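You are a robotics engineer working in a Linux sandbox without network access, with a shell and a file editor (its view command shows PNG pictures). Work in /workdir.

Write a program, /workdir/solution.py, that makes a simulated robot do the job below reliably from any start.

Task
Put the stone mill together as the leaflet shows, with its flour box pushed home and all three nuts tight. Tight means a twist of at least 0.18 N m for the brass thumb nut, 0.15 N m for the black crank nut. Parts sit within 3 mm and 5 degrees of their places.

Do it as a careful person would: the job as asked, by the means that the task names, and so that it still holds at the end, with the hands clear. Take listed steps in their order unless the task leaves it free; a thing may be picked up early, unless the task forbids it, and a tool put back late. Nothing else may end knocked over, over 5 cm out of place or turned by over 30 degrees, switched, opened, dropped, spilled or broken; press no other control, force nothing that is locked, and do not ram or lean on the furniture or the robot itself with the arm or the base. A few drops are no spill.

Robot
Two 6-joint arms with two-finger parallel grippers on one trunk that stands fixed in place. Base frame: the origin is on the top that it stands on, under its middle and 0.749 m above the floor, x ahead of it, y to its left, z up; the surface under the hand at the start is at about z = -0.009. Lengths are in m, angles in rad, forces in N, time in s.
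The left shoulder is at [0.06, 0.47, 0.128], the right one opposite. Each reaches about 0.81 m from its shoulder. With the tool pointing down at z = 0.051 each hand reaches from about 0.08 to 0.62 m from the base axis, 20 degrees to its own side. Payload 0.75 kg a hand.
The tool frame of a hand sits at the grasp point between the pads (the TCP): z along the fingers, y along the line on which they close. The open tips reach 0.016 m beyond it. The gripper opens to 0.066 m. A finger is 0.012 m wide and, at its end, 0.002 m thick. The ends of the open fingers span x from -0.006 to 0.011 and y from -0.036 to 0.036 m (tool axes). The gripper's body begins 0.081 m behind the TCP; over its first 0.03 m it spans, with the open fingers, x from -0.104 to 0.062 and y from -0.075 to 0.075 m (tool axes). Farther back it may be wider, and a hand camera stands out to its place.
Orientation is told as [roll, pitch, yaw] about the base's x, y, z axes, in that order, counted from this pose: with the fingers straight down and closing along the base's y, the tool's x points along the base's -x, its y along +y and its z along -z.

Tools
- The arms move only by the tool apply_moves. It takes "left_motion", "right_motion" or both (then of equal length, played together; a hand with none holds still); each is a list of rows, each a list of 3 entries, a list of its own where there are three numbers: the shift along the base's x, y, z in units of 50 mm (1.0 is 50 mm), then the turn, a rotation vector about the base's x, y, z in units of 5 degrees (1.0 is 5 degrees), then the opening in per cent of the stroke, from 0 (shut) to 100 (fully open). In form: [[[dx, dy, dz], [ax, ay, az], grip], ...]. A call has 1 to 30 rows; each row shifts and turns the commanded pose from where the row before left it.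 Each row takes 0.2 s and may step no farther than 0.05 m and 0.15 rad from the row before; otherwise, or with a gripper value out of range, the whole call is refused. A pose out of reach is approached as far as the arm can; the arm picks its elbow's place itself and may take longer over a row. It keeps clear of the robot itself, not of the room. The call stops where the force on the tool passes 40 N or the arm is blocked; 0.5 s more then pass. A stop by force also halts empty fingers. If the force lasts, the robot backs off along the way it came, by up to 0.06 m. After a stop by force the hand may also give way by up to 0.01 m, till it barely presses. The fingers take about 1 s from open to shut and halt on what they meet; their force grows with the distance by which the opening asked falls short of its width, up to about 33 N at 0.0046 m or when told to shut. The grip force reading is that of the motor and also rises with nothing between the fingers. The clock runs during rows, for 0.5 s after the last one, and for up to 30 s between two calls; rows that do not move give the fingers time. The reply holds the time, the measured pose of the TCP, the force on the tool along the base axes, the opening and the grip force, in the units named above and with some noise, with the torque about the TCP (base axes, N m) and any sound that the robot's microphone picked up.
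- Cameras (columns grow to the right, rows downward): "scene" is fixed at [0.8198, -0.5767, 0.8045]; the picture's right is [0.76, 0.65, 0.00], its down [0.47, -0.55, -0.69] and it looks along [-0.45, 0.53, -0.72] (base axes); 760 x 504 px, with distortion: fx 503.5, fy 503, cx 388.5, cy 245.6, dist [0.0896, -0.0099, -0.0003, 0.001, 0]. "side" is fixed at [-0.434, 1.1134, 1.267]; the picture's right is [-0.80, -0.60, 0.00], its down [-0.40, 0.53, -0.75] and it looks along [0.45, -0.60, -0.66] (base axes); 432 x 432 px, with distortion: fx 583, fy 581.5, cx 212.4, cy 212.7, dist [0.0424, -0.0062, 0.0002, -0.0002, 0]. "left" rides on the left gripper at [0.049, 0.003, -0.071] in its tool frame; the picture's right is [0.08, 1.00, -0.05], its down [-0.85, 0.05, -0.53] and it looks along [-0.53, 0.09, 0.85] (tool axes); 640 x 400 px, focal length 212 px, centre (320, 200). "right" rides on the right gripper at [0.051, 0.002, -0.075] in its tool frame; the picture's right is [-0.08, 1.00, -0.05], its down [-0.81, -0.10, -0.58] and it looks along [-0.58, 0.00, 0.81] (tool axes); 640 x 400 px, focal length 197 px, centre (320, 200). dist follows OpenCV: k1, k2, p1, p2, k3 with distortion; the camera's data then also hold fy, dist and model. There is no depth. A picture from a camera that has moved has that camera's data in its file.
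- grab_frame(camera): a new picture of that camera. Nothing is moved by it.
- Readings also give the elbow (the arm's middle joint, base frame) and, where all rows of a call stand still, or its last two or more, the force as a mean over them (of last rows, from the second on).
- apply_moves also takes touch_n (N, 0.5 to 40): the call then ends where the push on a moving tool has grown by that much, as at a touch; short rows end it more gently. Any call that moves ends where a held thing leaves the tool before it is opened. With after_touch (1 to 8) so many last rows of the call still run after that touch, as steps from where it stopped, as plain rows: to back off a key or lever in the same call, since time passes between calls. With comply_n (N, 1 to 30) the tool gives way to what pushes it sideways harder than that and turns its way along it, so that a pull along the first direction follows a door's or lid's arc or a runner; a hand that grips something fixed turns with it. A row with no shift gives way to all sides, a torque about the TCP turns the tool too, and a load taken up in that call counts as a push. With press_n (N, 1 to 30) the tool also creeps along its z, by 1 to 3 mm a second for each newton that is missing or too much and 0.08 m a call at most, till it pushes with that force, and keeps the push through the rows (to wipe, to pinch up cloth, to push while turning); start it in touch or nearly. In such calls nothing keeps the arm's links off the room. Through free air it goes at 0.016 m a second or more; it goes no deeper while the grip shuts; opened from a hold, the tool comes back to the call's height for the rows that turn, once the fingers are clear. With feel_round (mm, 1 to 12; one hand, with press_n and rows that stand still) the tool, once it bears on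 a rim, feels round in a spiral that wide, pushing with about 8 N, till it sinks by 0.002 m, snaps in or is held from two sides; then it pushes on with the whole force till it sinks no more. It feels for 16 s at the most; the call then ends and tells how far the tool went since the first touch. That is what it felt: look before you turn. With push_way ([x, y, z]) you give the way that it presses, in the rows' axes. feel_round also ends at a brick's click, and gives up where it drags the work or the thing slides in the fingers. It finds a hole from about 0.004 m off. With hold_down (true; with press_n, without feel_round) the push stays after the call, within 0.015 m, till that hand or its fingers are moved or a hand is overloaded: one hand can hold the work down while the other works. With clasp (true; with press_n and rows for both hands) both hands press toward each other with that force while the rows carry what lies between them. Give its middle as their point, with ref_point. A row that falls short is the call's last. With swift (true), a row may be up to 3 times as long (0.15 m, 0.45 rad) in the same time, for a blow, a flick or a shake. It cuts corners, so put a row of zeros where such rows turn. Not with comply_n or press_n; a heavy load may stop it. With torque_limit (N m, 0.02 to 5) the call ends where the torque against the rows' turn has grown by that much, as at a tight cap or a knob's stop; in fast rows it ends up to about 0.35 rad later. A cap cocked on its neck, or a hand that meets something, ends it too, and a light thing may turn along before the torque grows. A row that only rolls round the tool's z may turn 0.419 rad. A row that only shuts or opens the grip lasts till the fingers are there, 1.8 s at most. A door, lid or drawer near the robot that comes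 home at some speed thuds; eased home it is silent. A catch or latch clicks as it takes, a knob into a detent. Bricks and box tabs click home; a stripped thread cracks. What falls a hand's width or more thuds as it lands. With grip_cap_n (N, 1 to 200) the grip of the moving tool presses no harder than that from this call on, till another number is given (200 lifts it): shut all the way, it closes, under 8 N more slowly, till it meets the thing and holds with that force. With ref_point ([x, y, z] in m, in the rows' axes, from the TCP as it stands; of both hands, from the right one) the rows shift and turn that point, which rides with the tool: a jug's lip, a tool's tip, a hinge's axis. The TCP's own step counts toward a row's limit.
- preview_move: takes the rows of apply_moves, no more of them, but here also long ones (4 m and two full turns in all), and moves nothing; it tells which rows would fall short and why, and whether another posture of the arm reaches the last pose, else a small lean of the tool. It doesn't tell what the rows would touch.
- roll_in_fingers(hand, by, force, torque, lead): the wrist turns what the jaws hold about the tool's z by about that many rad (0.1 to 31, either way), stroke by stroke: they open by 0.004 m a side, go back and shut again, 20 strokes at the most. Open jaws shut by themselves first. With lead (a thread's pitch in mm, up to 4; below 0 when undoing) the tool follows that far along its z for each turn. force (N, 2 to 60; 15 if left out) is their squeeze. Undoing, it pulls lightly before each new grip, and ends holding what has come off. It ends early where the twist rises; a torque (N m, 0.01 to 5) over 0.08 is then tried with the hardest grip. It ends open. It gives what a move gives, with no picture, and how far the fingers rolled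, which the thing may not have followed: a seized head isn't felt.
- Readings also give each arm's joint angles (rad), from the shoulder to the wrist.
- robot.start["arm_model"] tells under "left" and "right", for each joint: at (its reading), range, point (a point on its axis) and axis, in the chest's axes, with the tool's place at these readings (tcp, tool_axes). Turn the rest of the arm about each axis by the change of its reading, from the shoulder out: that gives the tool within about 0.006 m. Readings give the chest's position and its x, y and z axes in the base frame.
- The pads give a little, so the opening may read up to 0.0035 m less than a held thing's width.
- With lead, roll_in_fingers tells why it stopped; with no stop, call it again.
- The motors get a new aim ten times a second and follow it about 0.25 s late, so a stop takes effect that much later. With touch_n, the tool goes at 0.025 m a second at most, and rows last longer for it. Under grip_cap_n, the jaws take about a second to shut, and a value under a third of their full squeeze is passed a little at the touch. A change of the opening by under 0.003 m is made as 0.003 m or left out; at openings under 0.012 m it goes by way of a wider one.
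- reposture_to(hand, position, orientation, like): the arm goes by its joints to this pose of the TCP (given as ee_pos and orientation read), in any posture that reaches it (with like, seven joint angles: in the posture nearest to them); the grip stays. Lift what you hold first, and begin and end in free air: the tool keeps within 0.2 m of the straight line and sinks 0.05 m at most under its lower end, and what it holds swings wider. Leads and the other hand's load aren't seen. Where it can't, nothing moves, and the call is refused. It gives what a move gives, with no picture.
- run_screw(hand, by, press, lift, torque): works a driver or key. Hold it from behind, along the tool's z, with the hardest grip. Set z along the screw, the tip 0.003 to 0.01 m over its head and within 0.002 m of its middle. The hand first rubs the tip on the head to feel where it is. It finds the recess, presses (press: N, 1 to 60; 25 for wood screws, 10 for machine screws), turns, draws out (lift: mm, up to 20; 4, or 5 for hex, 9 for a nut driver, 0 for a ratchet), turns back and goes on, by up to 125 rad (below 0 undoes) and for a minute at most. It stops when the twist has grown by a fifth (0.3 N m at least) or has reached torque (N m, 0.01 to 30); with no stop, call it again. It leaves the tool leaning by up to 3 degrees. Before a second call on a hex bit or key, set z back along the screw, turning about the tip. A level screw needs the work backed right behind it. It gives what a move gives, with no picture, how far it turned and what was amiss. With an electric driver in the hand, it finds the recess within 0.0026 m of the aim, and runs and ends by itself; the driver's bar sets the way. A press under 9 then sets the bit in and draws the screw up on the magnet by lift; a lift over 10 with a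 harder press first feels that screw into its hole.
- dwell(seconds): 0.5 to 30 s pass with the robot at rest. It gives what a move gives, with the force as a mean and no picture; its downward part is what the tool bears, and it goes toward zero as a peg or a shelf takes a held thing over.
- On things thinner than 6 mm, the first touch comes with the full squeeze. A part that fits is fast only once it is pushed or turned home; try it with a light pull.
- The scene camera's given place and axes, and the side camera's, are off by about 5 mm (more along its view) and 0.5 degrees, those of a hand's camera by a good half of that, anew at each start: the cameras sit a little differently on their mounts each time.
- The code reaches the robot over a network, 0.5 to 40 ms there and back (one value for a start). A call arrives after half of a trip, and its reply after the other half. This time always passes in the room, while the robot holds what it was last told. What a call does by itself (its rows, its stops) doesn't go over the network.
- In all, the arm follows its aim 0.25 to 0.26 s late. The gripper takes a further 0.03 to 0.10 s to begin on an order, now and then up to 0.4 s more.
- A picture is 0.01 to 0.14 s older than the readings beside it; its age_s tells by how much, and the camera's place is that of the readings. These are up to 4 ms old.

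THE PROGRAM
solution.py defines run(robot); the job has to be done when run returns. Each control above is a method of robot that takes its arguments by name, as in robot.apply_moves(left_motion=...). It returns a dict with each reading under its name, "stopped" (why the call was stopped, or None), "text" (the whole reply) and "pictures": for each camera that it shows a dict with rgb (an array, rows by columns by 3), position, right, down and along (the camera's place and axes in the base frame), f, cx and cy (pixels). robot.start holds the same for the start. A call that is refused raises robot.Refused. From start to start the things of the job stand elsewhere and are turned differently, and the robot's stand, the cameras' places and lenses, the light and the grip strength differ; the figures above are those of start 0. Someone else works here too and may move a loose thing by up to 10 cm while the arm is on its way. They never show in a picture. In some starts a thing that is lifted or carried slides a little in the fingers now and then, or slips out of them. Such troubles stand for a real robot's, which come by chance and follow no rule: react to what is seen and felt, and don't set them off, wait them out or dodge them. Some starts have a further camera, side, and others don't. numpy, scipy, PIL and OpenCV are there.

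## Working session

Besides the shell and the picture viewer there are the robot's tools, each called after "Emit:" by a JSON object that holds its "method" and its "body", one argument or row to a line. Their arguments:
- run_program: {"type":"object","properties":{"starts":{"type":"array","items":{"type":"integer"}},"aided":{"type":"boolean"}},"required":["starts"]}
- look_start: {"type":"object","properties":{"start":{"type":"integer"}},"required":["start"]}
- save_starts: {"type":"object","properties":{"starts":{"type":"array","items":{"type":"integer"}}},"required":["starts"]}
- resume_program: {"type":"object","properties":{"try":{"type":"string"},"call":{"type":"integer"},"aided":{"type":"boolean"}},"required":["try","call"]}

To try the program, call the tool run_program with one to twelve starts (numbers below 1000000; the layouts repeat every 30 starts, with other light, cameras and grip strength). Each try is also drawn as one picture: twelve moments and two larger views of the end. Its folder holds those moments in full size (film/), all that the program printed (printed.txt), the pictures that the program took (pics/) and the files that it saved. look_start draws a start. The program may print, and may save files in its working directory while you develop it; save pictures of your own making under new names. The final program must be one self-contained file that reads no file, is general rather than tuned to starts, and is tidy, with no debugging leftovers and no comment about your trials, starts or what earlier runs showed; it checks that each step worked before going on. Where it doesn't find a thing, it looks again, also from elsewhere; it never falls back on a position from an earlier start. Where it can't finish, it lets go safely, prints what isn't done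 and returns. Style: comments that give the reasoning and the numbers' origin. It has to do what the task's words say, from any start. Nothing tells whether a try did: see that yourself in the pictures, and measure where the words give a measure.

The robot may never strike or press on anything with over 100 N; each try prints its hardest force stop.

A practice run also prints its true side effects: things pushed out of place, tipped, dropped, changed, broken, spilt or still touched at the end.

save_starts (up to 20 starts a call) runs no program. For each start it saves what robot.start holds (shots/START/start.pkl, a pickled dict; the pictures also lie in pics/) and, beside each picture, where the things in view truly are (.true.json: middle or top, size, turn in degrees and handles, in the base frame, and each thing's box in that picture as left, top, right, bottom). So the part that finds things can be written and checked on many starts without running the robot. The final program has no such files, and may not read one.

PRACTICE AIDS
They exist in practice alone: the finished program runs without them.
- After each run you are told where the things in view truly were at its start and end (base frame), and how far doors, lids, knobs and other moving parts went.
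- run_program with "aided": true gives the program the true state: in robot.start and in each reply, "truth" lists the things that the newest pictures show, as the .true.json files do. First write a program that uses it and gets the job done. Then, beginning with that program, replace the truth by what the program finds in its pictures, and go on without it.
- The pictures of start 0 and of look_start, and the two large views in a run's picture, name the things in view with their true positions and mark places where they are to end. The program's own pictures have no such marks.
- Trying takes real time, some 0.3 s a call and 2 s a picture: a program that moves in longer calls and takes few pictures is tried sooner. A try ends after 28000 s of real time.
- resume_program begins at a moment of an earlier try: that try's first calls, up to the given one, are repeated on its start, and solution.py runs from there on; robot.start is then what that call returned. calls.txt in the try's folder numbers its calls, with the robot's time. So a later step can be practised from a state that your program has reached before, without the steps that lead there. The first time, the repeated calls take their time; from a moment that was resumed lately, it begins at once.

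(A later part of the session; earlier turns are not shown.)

```bash
cd /workdir && cat src/i_hands.py src/j_fit.py
```

```text
# ======================================================================================
# Taking, carrying and setting down
# ======================================================================================

class Hands(Planner):
    def turned_to_holes(self, stone, views, others):
        """A stone is speckled all over, but its two small holes are evenly dark."""
        angles = np.arange(0, 360, 3) * DEG
        radius = abs(stone.shape.holes[1].middle[1])
        spots = np.c_[outline(disc(1.8, 0, radius), 8), np.full(8, stone.shape.high[2] - 0.5)]
        points = stone.to_world(apply(turn(2, angles), spots)).reshape(-1, 3)
        darkness = 0
        for view in views:
            bright = view.sample(view.project(points)).mean(1).reshape(-1, 8)
            bright = bright.mean(1) + bright.std(1)
            shown = view.shows(points, others).reshape(-1, 8).all(1)
            darkness += (shown * (1 - bright / np.median(bright))).reshape(2, -1).sum(0)
        return stone.at(stone.pose @ turn(2, angles[np.argmax(darkness)]))

    def spot(self, part, views, reach):
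        """Measure the pose of a part from close by; None if it isn't there."""
        others, guesses = self.others(part), [part.pose]
        yaws = (np.arange(0, 90, 15) * DEG if part.name == "spindle" and lean(part.pose) < 0.5
                else np.linspace(-8, 8, 5) * reach)
        guesses += [pose for _, pose in search(views, part, spun(part, yaws), reach, others=others)[:4]]
        if part.name in STONES:  # their speckles mislead that search
            guesses += [*shift(*combinations(*[np.linspace(-0.5, 0.5, 5) * reach] * 2)) @ part.pose]
        tilt = 0.03 if part.name == "spindle" or part.pose[2, 3] > self.table + 0.03 else 0.003
        leeway = [0.005, 0.005, 0.002, tilt, tilt, 0.1]
        fits = [fit_pose(views, [part.at(guess)], leeway, others) for guess in guesses]
        fit = max(fits, key=lambda fit: fit.support + 0.02 * (fit is fits[0]))
        if part.name in STONES and reach > 0.005:
            fit = fit_pose(views, [self.turned_to_holes(part.at(fit.pose), views, others)], leeway,
                           others, (2, 1.3, 0.8))
        if fit.support > (0.4 if reach > 0.005 else 0.25):
            part.pose = fit.pose
            return fit

    def look_at(self, arm, point, count=2):
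        """Close pictures of a point, from well apart."""
        joints, distance, dip, bearing, _ = self.lookouts(arm, point, (0.13, 0.15, 0.18, 0.23),
                                                          (20, 35, 50, 70), range(-90, 91, 30), 10)
        views, costs = [], 15 * distance + np.abs(dip - 35 * DEG)
        for _ in range(count):
            chosen = self.go_to_best(arm, joints, costs + 0.3 * norm(joints - arm.joints))
            costs = costs + 2 * np.cos(bearing - bearing[chosen]) ** 2
            views.append(self.look(arm))
        return views

    def tell_way_up(self, part):
        """Look closely at a part that may have toppled. Each edge that a guess foretells speaks
        for it if it is seen, and against it if not."""
        def evidence(pose):
            fits = []
            for view in views:
                part.pose = pose
                fits.append(self.spot(part, [view], 0.004) or Fit(pose))
            return sum(fit.count * (fit.support - 0.33) for fit in fits)

        arm, guesses = self.nearest(part.middle), []
        self.park(self.other(arm))
        views = self.look_at(arm, part.middle, 3)
        for model in ways_to_lie(part.name, part.scale):
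            yaws = np.radians(range(0, 360, 10) if abs(model.pose[2, 2]) < 0.5 or LOOKS[part.name] == 1 else [0])
            poses = shift(*part.middle[:2], self.table) @ turn(2, yaws) @ model.pose
            guesses += [pose for _, pose in search(views, part, poses, 0.015, 0.002, self.others(part))[:6]]
        part.pose = max(guesses, key=evidence)

    def reach_for(self, part, plan, opening, measured=False):
        """Come down on a part, looking twice on the way: at the part, or at the mill if the
        part has just been measured there."""
        arm, expected = plan.arm, part.pose
        self.park(self.other(arm))
        arm.local = np.eye(4)
        self.travel(arm, arm.solve(shift(*self.lift_way(part)) @ part.pose @ plan.grasp), opening)
        for reach, height in ((0.015, 0.022), (0.003, 0.016)):
            if measured:
                self.sight(arm)
            elif not self.spot(part, [self.look(arm)], reach):
                raise Moved(part)
            part.pose = most_like(expected, alike(part.name, part.pose))
            if norm(step_between(expected, part.pose) / ([0.015] * 3 + [0.2] * 3)) > 1:
                raise Trouble(f"the {part.name} lies otherwise than planned")
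            arm.settle(shift(z=height) @ part.pose @ plan.grasp, 0.002 if reach > 0.005 else 0.0012)
        arm.settle(shift(z=0.003) @ part.pose @ plan.grasp, 0.002, 0.03)
        arm.settle(part.pose @ plan.grasp, 0.0012, 0.02)

    def drag(self, part, plan):
        arm = plan.arm
        self.reach_for(part, plan, 0)
        way = plan.goal[:3, 3] - part.pose[:3, 3]
        arm.move(shift(*way[:2], -0.002) @ part.pose @ plan.grasp, 0.03, touching=True)
        arm.move(shift(z=0.04) @ arm.pose, 0.05)
        part.pose = plan.goal
        raise Moved(part, "had to be dragged into reach")

    def grip(self, part, plan, measured=False):
        arm = plan.arm
        self.reach_for(part, plan, plan.width + TAKE_SPARE, measured)
        arm.set_opening(0)
        if abs(arm.opening + 0.0015 - plan.width) > 0.003 + 0.03 * plan.width or arm.opening < 0.0015:
            arm.set_opening(plan.width + TAKE_SPARE)
            raise Moved(part)
        # The pads have pushed the part into their middle and square to themselves.
        slip = step_between(np.eye(4), inverse(arm.pose) @ part.pose @ plan.grasp)
        self.loose.remove(part)
        arm.held = part.at(nudged(np.eye(4), slip * [1, 0, 1, 0, 1, 0]) @ inverse(plan.grasp))

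    def take(self, part, plan):
        arm = plan.arm
        self.grip(part, plan)
        arm.move(shift(*self.lift_way(part)) @ arm.pose, 0.06)
        self.check_hold(arm, self.look(arm))

    def check_hold(self, arm, view):
        """Measure how the part lies between the pads: it can slide and turn in their plane."""
        held, to_tool = arm.held, arm.mount @ inverse(view.pose)
        own = View(view.picture, arm.mount, [view.blockers[0].at(np.eye(4))]
                   + [body.at(to_tool @ body.pose) for body in self.mill])
        x, z, tilt = combinations(np.arange(-5, 6), np.arange(-8, 9), np.arange(-12, 13, 1.5))
        slips = shift(x * MM + PAD[0], 0, z * MM + PAD[2]) @ turn(1, tilt * DEG) @ shift(*-PAD)
        scores = own.move_scores(*own.edges(held, gap=3), slips) - 0.005 * norm(np.c_[x, z, tilt])
        firm, slid = (fit_pose([own], [held.at(pose)], [0.002, 0.0005, 0.001, 0.02, 0.05, 0.02],
                               pivot=PAD) for pose in (held.pose, slips[scores.argmax()] @ held.pose))
        fit = slid if slid.support > firm.support + 0.03 else firm
        held.pose = fit.pose
        return fit

    def sight(self, arm):
        """One picture shows both the mill and the held part."""
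        view = self.look(arm)
        carried = [arm.held.at(arm.pose @ arm.held.pose)] if arm.held else []
        correction = self.anchor(view, carried)
        if correction is not None:
            arm.local = correction @ arm.local
        if arm.held:
            self.check_hold(arm, view)
        return view

    def let_go(self, arm, way=0.04 * UP):
        """Open the fingers a little and draw them up; the part counts as loose again."""
        part = arm.held.at(arm.pose @ arm.held.pose)
        arm.set_opening(arm.opening + 0.0015 + DROP_SPARE)
        arm.held = None
        self.loose.append(part)
        arm.move(shift(*way) @ arm.pose, 0.06)
        return part

    def set_down(self, arm, goal):
        self.travel(arm, arm.solve(shift(z=0.04) @ goal @ inverse(arm.held.pose)))
        self.check_hold(arm, self.look(arm))
        for height, speed in ((0.007, 0.05), (-0.002, 0.015)):
            arm.move(shift(z=height) @ goal @ inverse(arm.held.pose), speed, touching=height < 0)
        self.let_go(arm).pose = goal


# ======================================================================================
# Fitting the parts that are lowered into place
# ======================================================================================

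SAG = 6 * DEG  # of the crank on the spindle's square, till its nut holds it


class Fitter(Hands):
    def top_gate(self, seat):
        """The height of the highest thing that the part has to get over."""
        threaded = any(body.name == "spindle" for body in self.mill) and not any(seat.place[:2])
        return SPINDLE_TIP if threaded else seat.gates[0]

    def over_seat(self, seat, goal, height):
        """The part's pose with its foot at a height (mm) in the mill. Till the bridge is on the
        studs, the spindle leans in its bush, and what goes over it has to follow."""
        pose = shift(z=(height - seat.place[2]) * self.scale * MM) @ goal
        if seat.gates[0] > STUD_TIP and (seat.name != "bridge" or height > STUD_TIP + 6):
            spindle = self.named("spindle")
            pose[:2, 3] = spindle.to_world([0, 0, min(height, SPINDLE_TIP) - FOOT])[:2]
            if seat.name in ("runner", "crank"):
                pose = pose @ turn(2, wrap(heading(spindle.pose) - heading(pose), np.pi / 2))
        return pose

    def height(self, arm):
        """Of the held part's foot, in the mill's mm."""
        return self.mill[0].to_shape((arm.pose @ arm.held.pose)[:3, 3])[2]

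    def ease_down(self, arm, seat, goal):
        """Lower the held part to its rest; False if it sticks for good. The fits have about
        0.5 mm of play, the arm errs by as much and the hold gives way at about 8 N. So the part
        goes down wriggling, in steps that press with 5 N at most where it catches on a gate;
        there it is lifted clear and comes down a little aside."""
        def tool(height):
            return shift(*aside) @ self.over_seat(seat, goal, height) @ inverse(arm.held.pose)

        aside, catches, end = np.zeros(2), 0, seat.rest - 2 * seat.screwed
        twist = {"bed": 1, "runner": 2, "crank": 2, "casing": 0.4, "bridge": 0.4}.get(seat.name, 0)
        while catches < 10:
            before = self.height(arm)
            ahead = [before - gate - 3 for gate in [*seat.gates, end] if gate < before + 4]
            free = min(ahead, default=0) > 5
            step = min(*ahead, 12) if free else 4 + 0.3 * catches
            arm.wriggle(tool(max(before - step, end - 3)), arm.held.pose[:3, 3],
                        0.0006 if free else 0.001, twist * (1 + catches / 3) * DEG,
                        6 if free else 12)
            height = self.height(arm)
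            if height < (seat.rest + 2.5 if before - height < 1 else end + 0.5):
                self.sight(arm)
                if self.height(arm) < seat.rest + 3:
                    return True
            elif before - height < 1:
                if catches and height < min(seat.gates[-1] - 3, end + 10):
                    return True  # past the last gate, only the hand keeps it from sliding home
                catches += 1
                aside = 0.0004 * catches ** 0.5 * np.array([np.cos(2.4 * catches), np.sin(2.4 * catches)])
                arm.move(tool(height + 4), 0.02, touching=True)
                self.sight(arm)
            elif free:
                aside = np.zeros(2)
        return False

    def inspect(self, point, arm=None):
        """Close pictures of a point on the mill, by the hand that is there unless one is named."""
        arm = arm or min(self.arms, key=lambda arm: norm(arm.pose[:3, 3] - point))
        self.park(self.other(arm))
        views = self.look_at(arm, point)
        for view in views:
            self.anchor(view)
        return views

    def measure_spindle(self, views):
        spindle = self.named("spindle")
        others = self.others(spindle)
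        fits = [fit_pose(views, [spindle.at(spindle.pose @ turn(2, yaw * DEG))],
                         [0.0002, 0.0002, 0.001, 0.03, 0.03, 0.1], others, (6, 4, 2.5, 1.5, 0.8))
                for yaw in (0, -15, 15, -30, 30, 45)]
        best = max(fits, key=lambda fit: fit.support + 0.02 * (fit is fits[0]))
        spindle.pose = best.pose
        return fits

    def lifts_off(self, arm):
        """Whether the held nut follows a light pull; it doesn't once the thread has taken it."""
        low, start = self.height(arm), arm.pose
        arm.move(shift(z=0.006) @ start, 0.02, touching=True)
        if self.height(arm) > low + 3.5:
            return True
        arm.move(start, 0.02, touching=True)
        return False

    def put_on(self, arm, seat, goal):
        def tool(height):
            return self.over_seat(seat, goal, height) @ inverse(arm.held.pose)

        self.travel(arm, arm.solve(shift(z=HOVER) @ tool(self.top_gate(seat))))
        self.sight(arm)
        arm.move(tool(seat.gates[0] + 12), 0.05)
        for last in (False, False, True):  # a nut can come to stand on the thread's flat tip
            self.sight(arm)
            arm.settle(tool(seat.gates[0] + 4), 0.001 if seat.screwed else 0.004, 0.03)
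            if not self.ease_down(arm, seat, goal) and self.height(arm) > seat.gates[0] - 6:
                self.shunned.append((arm, arm.joints))
                arm.move(tool(self.top_gate(seat) + 20), 0.04)
                raise Trouble(f"the {seat.name} doesn't go on")
            if last or not (seat.screwed and self.lifts_off(arm)):
                return

    def measure_among(self, part, poses, views):
        """Fit a part that lies near one of the poses, most likely the first; give the support."""
        fits = [fit_pose(views, [part.at(pose)], [0.001, 0.001, 0.003, 0.05, 0.05, 0.05],
                         self.others(part), (4, 2.5, 1.5, 0.8)) for pose in poses]
        fit = max(fits, key=lambda fit: fit.support * fit.count / (fit.count + 10) + 0.05 * (fit is fits[0]))
        part.pose = fit.pose
        return fit.support * (fit.count > 30)

    def rests(self, part, seat):
        """Within the task's 3 mm and 5 degrees; a nut comes straight only as it is turned."""
        x, y, z = self.mill[0].to_shape(part.pose[:3, 3]) - [*seat.place[:2], seat.rest]
        return (np.hypot(x, y) < 3.5 and abs(z) < 2.5 + seat.screwed
                and lean(part.pose) < (10 if seat.name == "crank" or seat.screwed else 4) * DEG)

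    def nearest_goal(self, part, seat):
        return most_like(part.pose, alike(seat.name, self.in_mill(seat.place, seat.yaw)))

    def by_seat(self, part, seat):
        """Whether a part of the seat's kind is in it or over it."""
        x, y, z = self.mill[0].to_shape(part.pose[:3, 3]) - seat.place
        return part.name == seat.name and np.hypot(x, y) < 25 and z > -10

    def seen_by_seat(self, part, seat):
        """Look closely for a part in its seat or caught above it, and measure it."""
        goal = self.nearest_goal(part, seat)
        home = self.over_seat(seat, goal, seat.rest)
        poses = [home @ turn(1, SAG * (seat.name == "crank")), part.pose]
        poses += [self.over_seat(seat, goal, z) for z in np.arange(seat.rest, seat.gates[0] + 3, 5)]
        poses += [shift(z=0.006) @ home @ turn(0, tilt * DEG) for tilt in (-7, 7)]
        views = self.inspect(self.mill[0].to_world([*seat.place[:2], seat.rest + 20]))
        return self.measure_among(part, poses, views) > 0.33

    def check_seat(self, arm, part, seat):
        """Measure a part that has just been let go: at a glance, else from close by."""
        home = self.over_seat(seat, self.nearest_goal(part, seat), seat.rest)
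        poses = [home @ turn(1, SAG * (seat.name == "crank")), part.pose]
        if not (self.rests(part, seat) and self.measure_among(part, poses, [self.sight(arm)]) > 0.5
                and self.rests(part, seat)):
            part.pose = poses[1]
            if not self.seen_by_seat(part, seat):
                raise Moved(part)

    def see_home(self, part, seat):
        """Take hold again of a part that has stayed up, till it lies in its seat."""
        for _ in range(4):
            goal = self.nearest_goal(part, seat)
            if self.rests(part, seat):
                self.loose.remove(part)
                free = seat.name in ("hopper", *TURNING) or seat.screwed
                self.mill.append(part if free else part.at(goal))
                return
            plan = self.plan(part, goal[None], 0.01 * UP)
            if plan.arm is None:  # too cocked to be taken along its axis; the pads will right it
                part.pose = shift(*part.middle - part.at(goal).middle) @ goal
                plan = self.plan(part, goal[None], 0.01 * UP)
            if plan.arm is None:
                raise Moved(part, "is stuck above its seat")
            arm = plan.arm
            self.grip(part, plan, measured=True)
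            self.shunned.append((arm, arm.joints))
            self.sight(arm)
            lifted = self.over_seat(seat, goal, self.height(arm) + 4) @ inverse(arm.held.pose)
            arm.move(lifted, 0.02, touching=True)
            self.sight(arm)
            self.ease_down(arm, seat, goal)
            part = self.let_go(arm)
            self.check_seat(arm, part, seat)
        raise Trouble(f"the {seat.name} is stuck above its seat")
```

```bash
cd /workdir && cat src/d_arm.py src/e_bench.py
```

```text
# ======================================================================================
# One arm: kinematics, the gripper's shape, and moving in spite of soft joints
# ======================================================================================

# Links and ranges as robot.start["arm_model"] gives them. Joints are counted here without the
# dummy third one, and on both arms in the sense of the right one.
UPPER_ARM, FOREARM, HAND = np.array([0.05955, 0.0, 0.3]), 0.3, 0.1997
# The elbow is stretched at 0.2, and the robot doesn't take its wrist through straight (0).
JOINT_LOW = np.array([-3.054, -1.815, 0.2, -3.054, 0.0, -3.054])
JOINT_HIGH = np.array([3.054, 1.222, 3.107, 3.054, 2.199, 3.054])
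# Room for the readings' offsets (up to 0.09 rad) and for the command's lead over the joint.
# Near those two straight postures a millimetre at the tool takes much of a joint's way.
JOINT_LOW += [0.1, 0.1, 0.38, 0.2, 0.3, 0.2]
JOINT_HIGH -= [0.1, 0.08, 0.2, 0.2, 0.12, 0.2]
LEARNING = np.array([0.2, 0.7, 0.3, 0.12, 0.15, 0.12])  # less where the lead is mostly chance
STIFFNESS = np.array([165, 165, 165, 70, 70, 14])  # N m a radian, from a blocked tool's readings
STROKE = 0.066
PAD = np.array([2.7, 0.0, 11.0]) * MM  # the middle of the fingers' last 10 mm, in the tool frame

# The gripper in mm (tool frame), measured in pictures that one hand took of the other. Each
# entry: z0, z1, (x0, x1, y0, y1) at z0 and at z1. A finger's y counts from its pad.
FINGER = [(-35, 16, (-19.9, 17.8, 0, 24.4), (-2.2, 7.6, 0, 1.5)),
          (-45, -35, (-30, 32, 0, 29), (-19.9, 17.8, 0, 24.4)),
          (-62, -45, (-30, 32, 0, 29), None), (-81, -62, (-22, 22, 0, 29), None)]
PALM = [(-105, -81, (-22, 22, -75, 75), None), (-230, -105, (-40, 28, -32, 32), None),
        (-115, -84, (-66, -22, -21, 21), (-52, -22, -21, 21)),
        (-145, -100, (-112, -60, -22, 22), None), (-97, -70, (37, 63, -13, 13), None)]
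CAMERA = Shape([Prism(oblong(*PALM[-1][2]), *PALM[-1][:2])], spacing=400)
LINK = Shape([rod(45, -30, 330, sides=8)], spacing=400)


class Trouble(Exception):
    """A step didn't go as planned."""


class Stuck(Exception):
    """The job can't go on."""


class Moved(Trouble):
    """A part isn't where it was last known to be."""

    def __init__(self, part, how="isn't where it was"):
        super().__init__(f"the {part.name} {how}")
        self.part = part


def gripper_blocks(opening):
    def placed(span, sign):
        return (*span[:2], *sorted(sign * (opening / 2 + y) for y in span[2:]))

    return ([(z0, z1, placed(low, sign), placed(high or low, sign))
             for z0, z1, low, high in FINGER for sign in (-1, 1)]
            + [(z0, z1, low, high or low) for z0, z1, low, high in PALM])


@functools.cache
def gripper_shape(opening):
    """The gripper as something that hides things, with 1 mm to spare; opening in mm."""
    spare = np.array([-1, 1, -1, 1])
    return Shape([Prism(oblong(*(low + spare)), z0, z1 + 1, top=oblong(*(high + spare)))
                  for z0, z1, low, high in gripper_blocks(opening)[:-1]], spacing=200)


@functools.cache
def gripper_balls(opening):
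    """Balls (x, y, z, radius in m) that fill the gripper; opening in mm."""
    def spread(low, high, radius):
        inset = min(0.8 * radius, (high - low) / 2)
        count = 1 + int(np.ceil((high - low - 2.1 * radius) / (1.5 * radius)))
        return np.linspace(low + inset, high - inset, count) if count > 1 else [(low + high) / 2]

    balls = []
    for z0, z1, low, high in gripper_blocks(opening):
        z = z1
        while z > z0 + 3:
            x0, x1, y0, y1 = np.add(low, np.subtract(high, low) * (z - z0) / (z1 - z0))
            radius = np.clip(min(y1 - y0, z1 - z0) / 1.8, 1.2, 10 if z1 > -95 else 20)
            balls += itertools.product(spread(x0, x1, radius), spread(y0, y1, radius),
                                       [max(z - 0.8 * radius, z0 + 0.8 * radius)], [radius])
            z -= max(1.5 * radius, 3)
    return np.array(balls) * MM


def fingertip_shape(opening):
    """The fingers' outline near the tips, where their inner faces fall back by 4.7 mm in 51."""
    shape = Shape([Prism(oblong(-19.9, 17.75, *sorted(sign * (opening / 2 + np.r_[4.74, 24.4]))),
                         -35, 16,
                         top=oblong(-2.23, 7.61, *sorted(sign * (opening / 2 + np.r_[0, 1.53]))))
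                   for sign in (-1, 1)], spacing=0.5)
    shape.crease[:] = False
    shape.face_a[shape.points[:, 2] < -20] = 0  # farther back the fingers are curved
    return shape


def chain(joints):
    """The frames of shoulder, elbow and tool, from the shoulder's place."""
    q = np.moveaxis(joints, -1, 0)
    shoulder = turn(2, q[0]) @ turn(1, q[1])
    elbow = shoulder @ shift(*UPPER_ARM) @ turn(1, q[2])
    wrist = elbow @ shift(z=FOREARM) @ turn(2, q[3]) @ turn(1, q[4]) @ turn(2, q[5])
    return np.array([shoulder, elbow, wrist @ shift(z=HAND)])


def unchain(poses):
    """Joint angles for tool poses from the shoulder; out of reach, the elbow is stretched."""
    wrist = apply(poses, [0, 0, -HAND])
    upper, kink = norm(UPPER_ARM), np.arctan2(UPPER_ARM[0], UPPER_ARM[2])
    bend = np.arccos(np.clip((norm(wrist) ** 2 - upper ** 2 - FOREARM ** 2)
                             / (2 * upper * FOREARM), -1, 1))
    swing = np.arctan2(wrist[..., 1], wrist[..., 0])
    reach = (np.arctan2(norm(wrist[..., :2]), wrist[..., 2])
             - np.arctan2(FOREARM * np.sin(bend), upper + FOREARM * np.cos(bend)))
    rest = inverse(turn(2, swing) @ turn(1, reach + bend)) @ poses
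    return np.stack([swing, reach - kink, bend + kink, np.arctan2(rest[..., 1, 2], rest[..., 0, 2]),
                     lean(rest), np.arctan2(rest[..., 2, 1], -rest[..., 2, 0])], -1)


def slack(joints):
    """How far the joint that is nearest to its limit may still go."""
    return np.minimum(joints - JOINT_LOW, JOINT_HIGH - joints).min(-1)


def loads(joints):
    """The weight's moment on shoulder and elbow, as a share of that of the level arm."""
    elbow = np.sin(joints[..., 1] + joints[..., 2])
    return 0.6 * np.sin(joints[..., 1] + 0.2) + 0.4 * elbow, elbow


class Arm:
    """Poses and joint angles here are the true ones, as far as calibration knows them; what
    the robot reads is called told."""

    def __init__(self, robot, side):
        self.robot, self.side = robot, side
        self.mirror = 1 if side == "right" else -1
        self.shoulder = np.add(robot.start["chest position"],
                               robot.start["arm_model"][side]["point"][1])
        # The six joints' offsets, shoulder and elbow flex, the shoulder's shift and its tilt.
        self.errors = np.zeros(13)
        self.local = np.eye(4)     # what the latest look at the mill showed to be left over
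        self.grip = 100.0
        self.held = None           # a Body whose pose is given in the tool frame
        self.read(robot.start)
        self.mount = inverse(self.told_pose) @ View(robot.start["pictures"][side]).pose
        self.aim = self.told_pose  # the commanded pose, from which rows count
        self.stop = None           # why the last move was cut short
        self.learnt = np.zeros((2, 6))  # see leads()

    def read(self, reply):
        side, mirror = self.side, self.mirror
        axes = Rotation.from_euler("xyz", reply[side + "_orientation"]).as_matrix() * [-1, 1, -1]
        self.told_pose = make_pose(axes, reply[side + "_ee_pos"])
        self.told = np.delete(reply[side + "_joint angles"], 2) * [mirror, 1, 1, mirror, 1, mirror]
        self.opening = reply[side + "_grip_width"]
        self.reply = reply

    def root(self, errors):
        return nudged(shift(*self.shoulder), np.r_[errors[8:], 0])

    def frames(self, joints):
        return self.local @ self.root(self.errors) @ chain(joints)

    def forward(self, joints):
        return self.frames(joints)[2]

    def solve(self, poses):
        return unchain(inverse(self.local @ self.root(self.errors)) @ poses)

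    def solve_told(self, pose):
        return unchain(shift(*-self.shoulder) @ pose)

    def corrected(self, told, told_pose, errors):
        """The true pose for readings; the pose is told more finely than the angles."""
        joints = told + errors[:6]
        joints[1:3] += errors[6:8] * loads(told)
        return (self.root(errors) @ chain(joints)[2]
                @ inverse(shift(*self.shoulder) @ chain(told)[2]) @ told_pose)

    @property
    def pose(self):
        return self.local @ self.corrected(self.told, self.told_pose, self.errors)

    @property
    def joints(self):
        return self.solve(self.pose)

    def balls(self, joints, opening=None):
        """Centres (a set for each row of joints) and radii of balls that fill the arm."""
        gripper = gripper_balls(round((self.opening if opening is None else opening) / MM))
        shoulder, elbow, tool = self.frames(joints)
        shares = np.linspace(0.2, 1, 9)[:, None]
        centres = [apply(tool, gripper[:, :3]), apply(shoulder, shares * UPPER_ARM),
                   apply(elbow, (shares - 0.1) * FOREARM * UP)]
        return np.concatenate(centres, -2), np.r_[gripper[:, 3], [0.045] * 18]

    def bodies(self, pose=None, opening=None):
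        """The gripper, its camera and the two long links, as things in the way."""
        pose = self.pose if pose is None else pose
        shoulder, elbow, _ = self.frames(self.solve(pose))
        return [Body("gripper", gripper_shape(round((opening or self.opening) / MM)), pose),
                Body("camera", CAMERA, pose), Body("forearm", LINK, elbow),
                Body("upper arm", LINK, shoulder @ turn(1, 0.2))]

    def find_mount(self, picture):
        """Correct the camera's place on the hand from where it sees the open fingertips."""
        view = View(picture, self.mount)
        tips = Body("fingertips", fingertip_shape(self.opening / MM), np.eye(4))
        scores = cv2.blur(view.shift_scores(*view.edges(tips), 25), (5, 5))
        middle = np.array([0, 0, 0.005])
        ray = view.rays(view.project(middle) + cv2.minMaxLoc(scores)[3] - 25)
        guess = shift(*(view.eye + ray * norm(middle - view.eye) - middle))
        fit = fit_pose([view], [tips.at(guess)], [0.003] * 3 + [0.005] * 3,
                       spreads=(8, 6, 4, 3, 2, 1), prior=np.eye(4))
        return fit.support, inverse(fit.pose) @ self.mount

    def leads(self, joints):
        """How far the command is ahead of each joint as it slides backward, and forward: a
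        rough rule from moving the joints to and fro, plus what this arm's moves have shown."""
        shoulder, elbow = loads(joints)
        sag = np.array([0, -0.026 * shoulder, -0.006 * elbow, 0, 0, 0])
        friction = np.array([0.003, 0.004 + 0.02 * abs(shoulder), 0.01, 0.003, 0.005, 0.003])
        return np.sort([sag - friction, sag + friction] + self.learnt, axis=0)

    @property
    def lead(self):
        return self.solve_told(self.aim) - self.solve_told(self.told_pose)

    def follow(self, path, opening=None, touching=False, rest=0, torques=0.0, **options):
        """Go through rows of joint angles; False if the call was cut short. A joint stays put
        till its command is ahead by what friction takes, so that lead is added as it sets off.
        The motors count in steps of 0.0015 rad; less than that isn't worth setting off for."""
        if opening is not None:
            self.grip = float(np.clip(100 * opening / STROKE, 0, 100))
        if self.stop and len(path):
            self.restate_aim()
        before = self.joints
        offsets = self.solve_told(self.told_pose) - before
        lead, sliding, aims = np.clip(self.lead, *self.leads(before)), np.zeros(6), []
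        for joints in path:
            share = np.clip(np.abs(joints - before) / 0.002, 0, 1)
            lead += share * (np.choose(joints > before, self.leads(joints)) - lead)
            sliding += share * (np.sign(joints - before) - sliding)
            aims.append(shift(*self.shoulder) @ chain(joints + offsets + lead + torques / STIFFNESS)[2])
            before = joints
        arrived = self.command(aims, rest, **options)
        if arrived and not touching:
            misses = self.lead - self.leads(self.joints)
            self.learnt += LEARNING * np.clip([-sliding, sliding], 0, 1) * misses.clip(-0.02, 0.02)
            self.learnt = self.learnt.clip(-LEARNING / 20, LEARNING / 20)
        return arrived

    def command(self, aims, rest=0, **options):
        """Pass the commanded pose through aims, then stand still for some rows."""
        steps = []
        for aim in aims:
            step = step_between(self.aim, aim)
            count = 1 + int(max(norm(step[:3]) / 0.049, norm(step[3:]) / 0.148))
            steps += [step / count] * count
            self.aim = aim
        rows = [[list(step[:3] / 0.05), list(step[3:] / (5 * DEG)), self.grip]
                for step in steps + [np.zeros(6)] * rest]
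        for first in range(0, len(rows), 30):
            self.read(self.robot.apply_moves(**{self.side + "_motion": rows[first:first + 30]},
                                             **options))
            stop = self.reply["stopped"] or ("out of reach" in self.reply["text"]) * "out of reach"
            self.stop = stop or self.stop
            if self.held and stop:  # empty fingers take a second to shut
                self.read(self.robot.dwell(seconds=1))
            if self.held and self.opening < 0.0012:  # the thinnest wall reads 0.0025 m
                part, self.held = self.held.at(self.pose @ self.held.pose), None
                raise Moved(part, "slipped out of the fingers")
            if stop:
                return False
        return True

    def restate_aim(self):
        """Rows add up with some drift, and a stop takes the command back to about where the
        tool rests. A posture is absolute."""
        if self.stop:
            resting = self.solve_told(self.told_pose) + self.leads(self.joints).mean(0)
            self.aim, self.stop = shift(*self.shoulder) @ chain(resting)[2], None
        angles = Rotation.from_matrix(self.aim[:3, :3] * [-1, 1, -1]).as_euler("xyz")
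        with contextlib.suppress(self.robot.Refused):
            self.read(self.robot.reposture_to(
                hand=self.side, position=list(self.aim[:3, 3]), orientation=list(angles),
                like=self.reply[self.side + "_joint angles"]))

    def line(self, goal, speed=0.08, start=None):
        """Poses along the straight way to a pose, one for each row of 0.2 s."""
        start = self.pose if start is None else start
        step = step_between(start, goal)
        count = 1 + int(max(norm(step[:3]), 0.12 * norm(step[3:])) / (0.2 * speed))
        return [nudged(start, step * (k + 1) / count) for k in range(count)]

    def trace(self, poses, **options):
        path = self.solve(np.array(poses))
        if slack(path).min() < min(slack(self.joints), 0) - 0.15:
            raise Trouble(f"the {self.side} arm doesn't reach there")
        return self.follow(path, **options)

    def move(self, goal, speed=0.08, **options):
        return self.trace(self.line(goal, speed), **options)

    def rates(self, point):
        """How a point (tool frame) shifts and turns with each joint: 6 x 6."""
        here, *moved = self.forward(self.joints + 1e-4 * np.eye(7, 6, -1)) @ shift(*point)
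        return np.transpose([step_between(here, pose) / 1e-4 for pose in moved])

    def push(self, goal, point, force):
        """Move against a force that is expected at a point. The arm is softer across its reach
        than along it, so merely aiming farther would push askew and tip the wrist."""
        return self.move(goal, 0.005, touching=True, torques=force @ self.rates(point)[:3])

    def wriggle(self, goal, point, radius, twist, rows=24):
        """Move to a pose while a point (tool frame) circles and twists about the vertical.
        Shoulder and elbow take no part in that: friction would make them jump as they turn back."""
        start = self.pose
        shares = np.arange(1, rows + 1) / rows
        path = self.solve(np.array([nudged(start, s * step_between(start, goal)) for s in shares]))
        rates = self.rates(point) * [1, 0, 0, 1, 1, 1]
        weights = np.diag([1, 1, 0.1, 0.02, 0.02, 0.1])
        phase = np.arange(rows) * 2 * np.pi / 6
        swell = np.sin(np.pi * shares).clip(0) ** 0.3
        steps = np.outer(radius * np.cos(phase), np.eye(6)[0]) + np.outer(radius * np.sin(phase), np.eye(6)[1])
        steps[:, 5] = twist * np.sin(0.62 * phase)
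        path += swell[:, None] * steps @ (np.linalg.pinv(weights @ rates) @ weights).T
        return self.follow(path, touching=True)

    def set_opening(self, opening, **options):
        self.follow([], opening, touching=True, rest=2, **options)

    def settle(self, goal, tolerance=0.0007, speed=0.05, **options):
        """Move, and correct what friction has left over; the height matters less."""
        for _ in range(5):
            self.move(goal, speed, **options)
            if norm(step_between(self.pose, goal) * [1, 1, 0.4, 0.04, 0.04, 0.04]) < tolerance:
                break


# ======================================================================================
# What stands on the table, and ways for the arms between it
# ======================================================================================

TRAVEL_ROOM = 0.03  # on the way the tool sags by up to 0.02 m and cuts corners
TALLEST = 0.155    # of the loose things: the spindle in its block
PARKED = np.array([0, -0.55, 1.7, 0, 1.7, 0])


@functools.cache
def sparse_points(shape):
    """Points on the shape's edges, about 6 mm apart."""
    return shape.points[np.unique(np.round(shape.points / 6), axis=0, return_index=True)[1]]


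def gap_to(bodies, part):
    points = part.to_world(sparse_points(part.shape))
    return min(body.distance(points).min() for body in bodies)


class Bench:
    def __init__(self, robot):
        self.robot = robot
        self.arms = [Arm(robot, "left"), Arm(robot, "right")]
        self.table = 0.0   # the table's height and the parts' scale, till they are measured
        self.scale = 1.0
        self.mill = []     # the base, then the parts fitted so far
        self.loose = []    # what else is on the table
        self.doubtful = []  # loose parts that may lie another way up than they seemed to
        self.mirages = []  # places where a part was expected and wasn't found
        self.shunned = []  # arms with joint angles that have given trouble in this step
        self.unseen = 0.0  # how tall the things may be that haven't been found yet
        self.fixtures = [Body("mast", MAST, np.eye(4))]
        self.fixtures += [Body(arm.side, ARM_FOOT, shift(*arm.shoulder[:2])) for arm in self.arms]
        self.chance = np.random.default_rng(0)

    def other(self, arm):
        return self.arms[arm is self.arms[0]]

    def nearest(self, point):
        return min(self.arms, key=lambda arm: norm(arm.shoulder - point))

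    def things(self):
        return self.fixtures + self.mill + self.loose

    def others(self, part):
        return [body for body in self.things() if body is not part]

    def named(self, name):
        return next(body for body in self.mill + self.loose if body.name == name)

    def room(self, arm, joints, opening=None, held=None, ignore=(), floor=0.0, other=None):
        """For each row of joint angles, the gap (up to 0.05 m) between everything else and the
        arm with the held part. The table counts as lower by floor; other stands for the other
        arm's bodies where it will be elsewhere by then."""
        joints = np.atleast_2d(joints)
        centres, radii = arm.balls(joints, opening)
        gripper = len(radii) - 18
        # The robot keeps its gripper some centimetres off its own upper arm.
        own = norm(centres[:, :gripper:3, None] - centres[:, None, gripper:gripper + 9:2])
        own = (own - radii[:gripper:3, None]).min((1, 2)) - 0.075
        if held is not None:
            points = apply(arm.forward(joints), held.to_world(sparse_points(held.shape)))
            centres = np.concatenate([centres, points], 1)
            radii = np.r_[radii, np.zeros(points.shape[1])]
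        gaps = np.minimum(centres[..., 2] - radii - self.table - self.unseen + floor, 0.05)
        gaps[:, gripper:gripper + 9] = 0.05  # the upper arm never points down
        for body in [*self.things(), *(self.other(arm).bodies() if other is None else other)]:
            if body not in ignore:
                near = norm(centres - body.middle) - radii < body.radius + gaps.min(1)[:, None]
                if body.name == arm.side:
                    near[:, gripper:gripper + 9] = False
                if near.any():
                    reach = np.broadcast_to(radii, near.shape)[near]
                    gaps[near] = np.minimum(gaps[near], body.distance(centres[near]) - reach)
        return np.minimum(gaps.min(1), own)

    def way_out(self, arm, joints):
        """Joint angles, 0.01 m apart, on the roomiest straight way out into free air."""
        pose, ways = arm.forward(joints), []
        inward = unit((arm.shoulder - pose[:3, 3]) * [1, 1, 0])
        for way in unit(np.array([UP, -pose[:3, 2], UP + inward, 0.2 * UP + inward])):
            path = arm.solve(shift(*np.outer(way, np.arange(0, 0.2, 0.01))) @ pose)
            room = np.where(slack(path) > -0.1, self.room(arm, path, held=arm.held), 0)
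            last = np.argmax(room.clip(None, TRAVEL_ROOM))
            if room[0] >= TRAVEL_ROOM:
                return path[:1]
            crowding = np.exp(-room[:last + 1] / 0.004).sum() + 100 * (TRAVEL_ROOM - room[last]).clip(0)
            ways.append((crowding, path[:last + 1]))
        return min(ways, key=lambda way: way[0])[1]

    def stations_near(self, arm, end, count):
        """Joint angles to pass: over an end, toward the shoulder, folded up, and some at random."""
        pose = arm.forward(end)
        inward = unit((arm.shoulder - pose[:3, 3]) * [1, 1, 0])
        rise, back = combinations([0.03, 0.07, 0.13, 0.2, 0.28, 0.36], [0, 0.08, 0.2])
        steps = [*(rise[:, None] * UP + back[:, None] * inward), -0.06 * pose[:3, 2],
                 *self.chance.normal([0, 0, 0.1], 0.08, (count, 3))]
        folded = np.r_[end[0], PARKED[1:5], end[5]]
        folding = np.linspace(end, folded, count) + self.chance.normal(0, 0.15, (count, 6))
        stations = np.vstack([arm.solve(shift(*np.transpose(steps)) @ pose), folded, folding,
                              end - np.outer([0.1, 0.25, 0.5], np.eye(6)[1])])
        return stations[(slack(stations) > 0) & (self.room(arm, stations, held=arm.held) > 0.012)]

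    def route(self, arm, ends, wanted, count):
        """Joint angles to pass on the shortest way with the wanted room; None if none is found."""
        def length(a, b):
            return np.abs((a - b) * [0.5, 0.5, 0.4, 0.25, 0.25, 0.12]).sum(-1)

        @functools.cache
        def clear(i, j):
            way = np.linspace(stations[i], stations[j], 2 + int(length(*stations[[i, j]]) / 0.025))
            # Where an end is cramped, the way has to gain room as it leaves that end.
            needed = np.min(end_room - 0.002 + 100 * wanted ** 2 * length(way[:, None], ends), 1)
            return np.all(self.room(arm, way, held=arm.held) > np.minimum(needed, wanted))

        end_room = self.room(arm, ends, held=arm.held)
        stations = np.vstack([ends, *(self.stations_near(arm, end, count) for end in ends)])
        legs = length(stations[:, None], stations) + 0.15  # each stop takes time
        for _ in range(25 * count):
            before, way = dijkstra(legs, indices=1, return_predecessors=True)[1], [0]
            while before[way[-1]] >= 0:
                way.append(before[way[-1]])
            blocked = [(i, j) for i, j in zip(way, way[1:]) if not clear(i, j)]
            if not blocked:
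                return stations[way] if len(way) > 1 else None
            for i, j in blocked:
                legs[i, j] = legs[j, i] = np.inf

    def travel(self, arm, goal, opening=None):
        """Go to joint angles, gathering speed gently after each station and losing it before.
        The fingers go to a new opening only in free air."""
        leaving = self.way_out(arm, arm.joints)
        if opening is not None and abs(min(opening, STROKE) - arm.opening) > 0.002:
            arm.follow(leaving[1:])
            arm.set_opening(opening)
            leaving = self.way_out(arm, arm.joints)
        arriving = self.way_out(arm, goal)[::-1]
        for wanted, count, speed in ((TRAVEL_ROOM, 10, 1.0), (0.016, 30, 0.4)):
            stations = self.route(arm, np.array([leaving[-1], arriving[0]]), wanted, count)
            if stations is not None:
                break
        else:
            self.shunned.append((arm, goal))
            raise Trouble(f"there is no clear way for the {arm.side} arm")
        path = [*leaving[1:]]
        for start, end in zip(stations, stations[1:]):
            poses = arm.forward(np.linspace(start, end, 9))
            steps = np.array([step_between(a, b) for a, b in zip(poses, poses[1:])])
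            count = 8 / speed * max(norm(steps[:, :3]).max() / 0.04, norm(steps[:, 3:]).max() / 0.13,
                            np.abs(end - start).max() / 1.6)
            if count > 0.02:
                pace = np.r_[0.25, 0.6, np.ones(max(int(count - 0.7), 0)), 0.6, 0.25]
                path += [start + (end - start) * share for share in np.cumsum(pace) / pace.sum()]
        arrived = arm.follow(path)
        arm.restate_aim()
        if not arrived or len(arriving) > 1 and not arm.follow(arriving):
            self.shunned.append((arm, goal))
            raise Trouble(f"the {arm.side} arm was stopped on its way")

    def park(self, arm):
        """Fold the arm up over its own side of the table."""
        if np.abs(arm.joints - PARKED).max() > 0.25:
            self.travel(arm, PARKED, None if arm.held else STROKE)

    def lookouts(self, arm, point, distances, dips, rolls=(0,), slant=20):
        """Joint angles from which the hand's camera sees a point, with the distance, the
        sight's dip and bearing, and the roll about it. The sight passes the fingertips at a
        slant of 27 degrees to the fingers; at a smaller one they don't hide the point."""
        distance, dip, bearing, roll = combinations(distances, np.radians(dips),
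                                                    np.arange(24) * 15 * DEG, np.radians(rolls))
        poses = (shift(*point) @ turn(2, bearing) @ turn(1, np.pi / 2 + dip) @ turn(2, roll)
                 @ shift(z=-distance) @ turn(1, slant * DEG) @ shift(*-arm.mount[:3, 3]))
        joints = arm.solve(poses)
        usable = slack(joints) > 0.08
        return [values[usable] for values in (joints, distance, dip, bearing, roll)]

    def go_to_best(self, arm, joints, costs, room=0.025):
        """Take the open hand to the cheapest joint angles with room and a way; give their index."""
        order, tries = np.argsort(costs), 0
        for first in range(0, len(order), 40):
            batch = order[first:first + 40]
            for index in batch[self.room(arm, joints[batch], STROKE) > room]:
                try:
                    self.travel(arm, joints[index], STROKE)
                    return index
                except Trouble:
                    tries += 1
                    if tries == 4:
                        raise
        raise Trouble(f"the {arm.side} arm has no room there")

    def look(self, arm):
        """A picture from the hand's camera, placed by the calibrated arm."""
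        picture = self.robot.grab_frame(camera=arm.side)["pictures"][arm.side]
        return View(picture, arm.pose @ arm.mount, arm.bodies()[:1] + self.other(arm).bodies())
```

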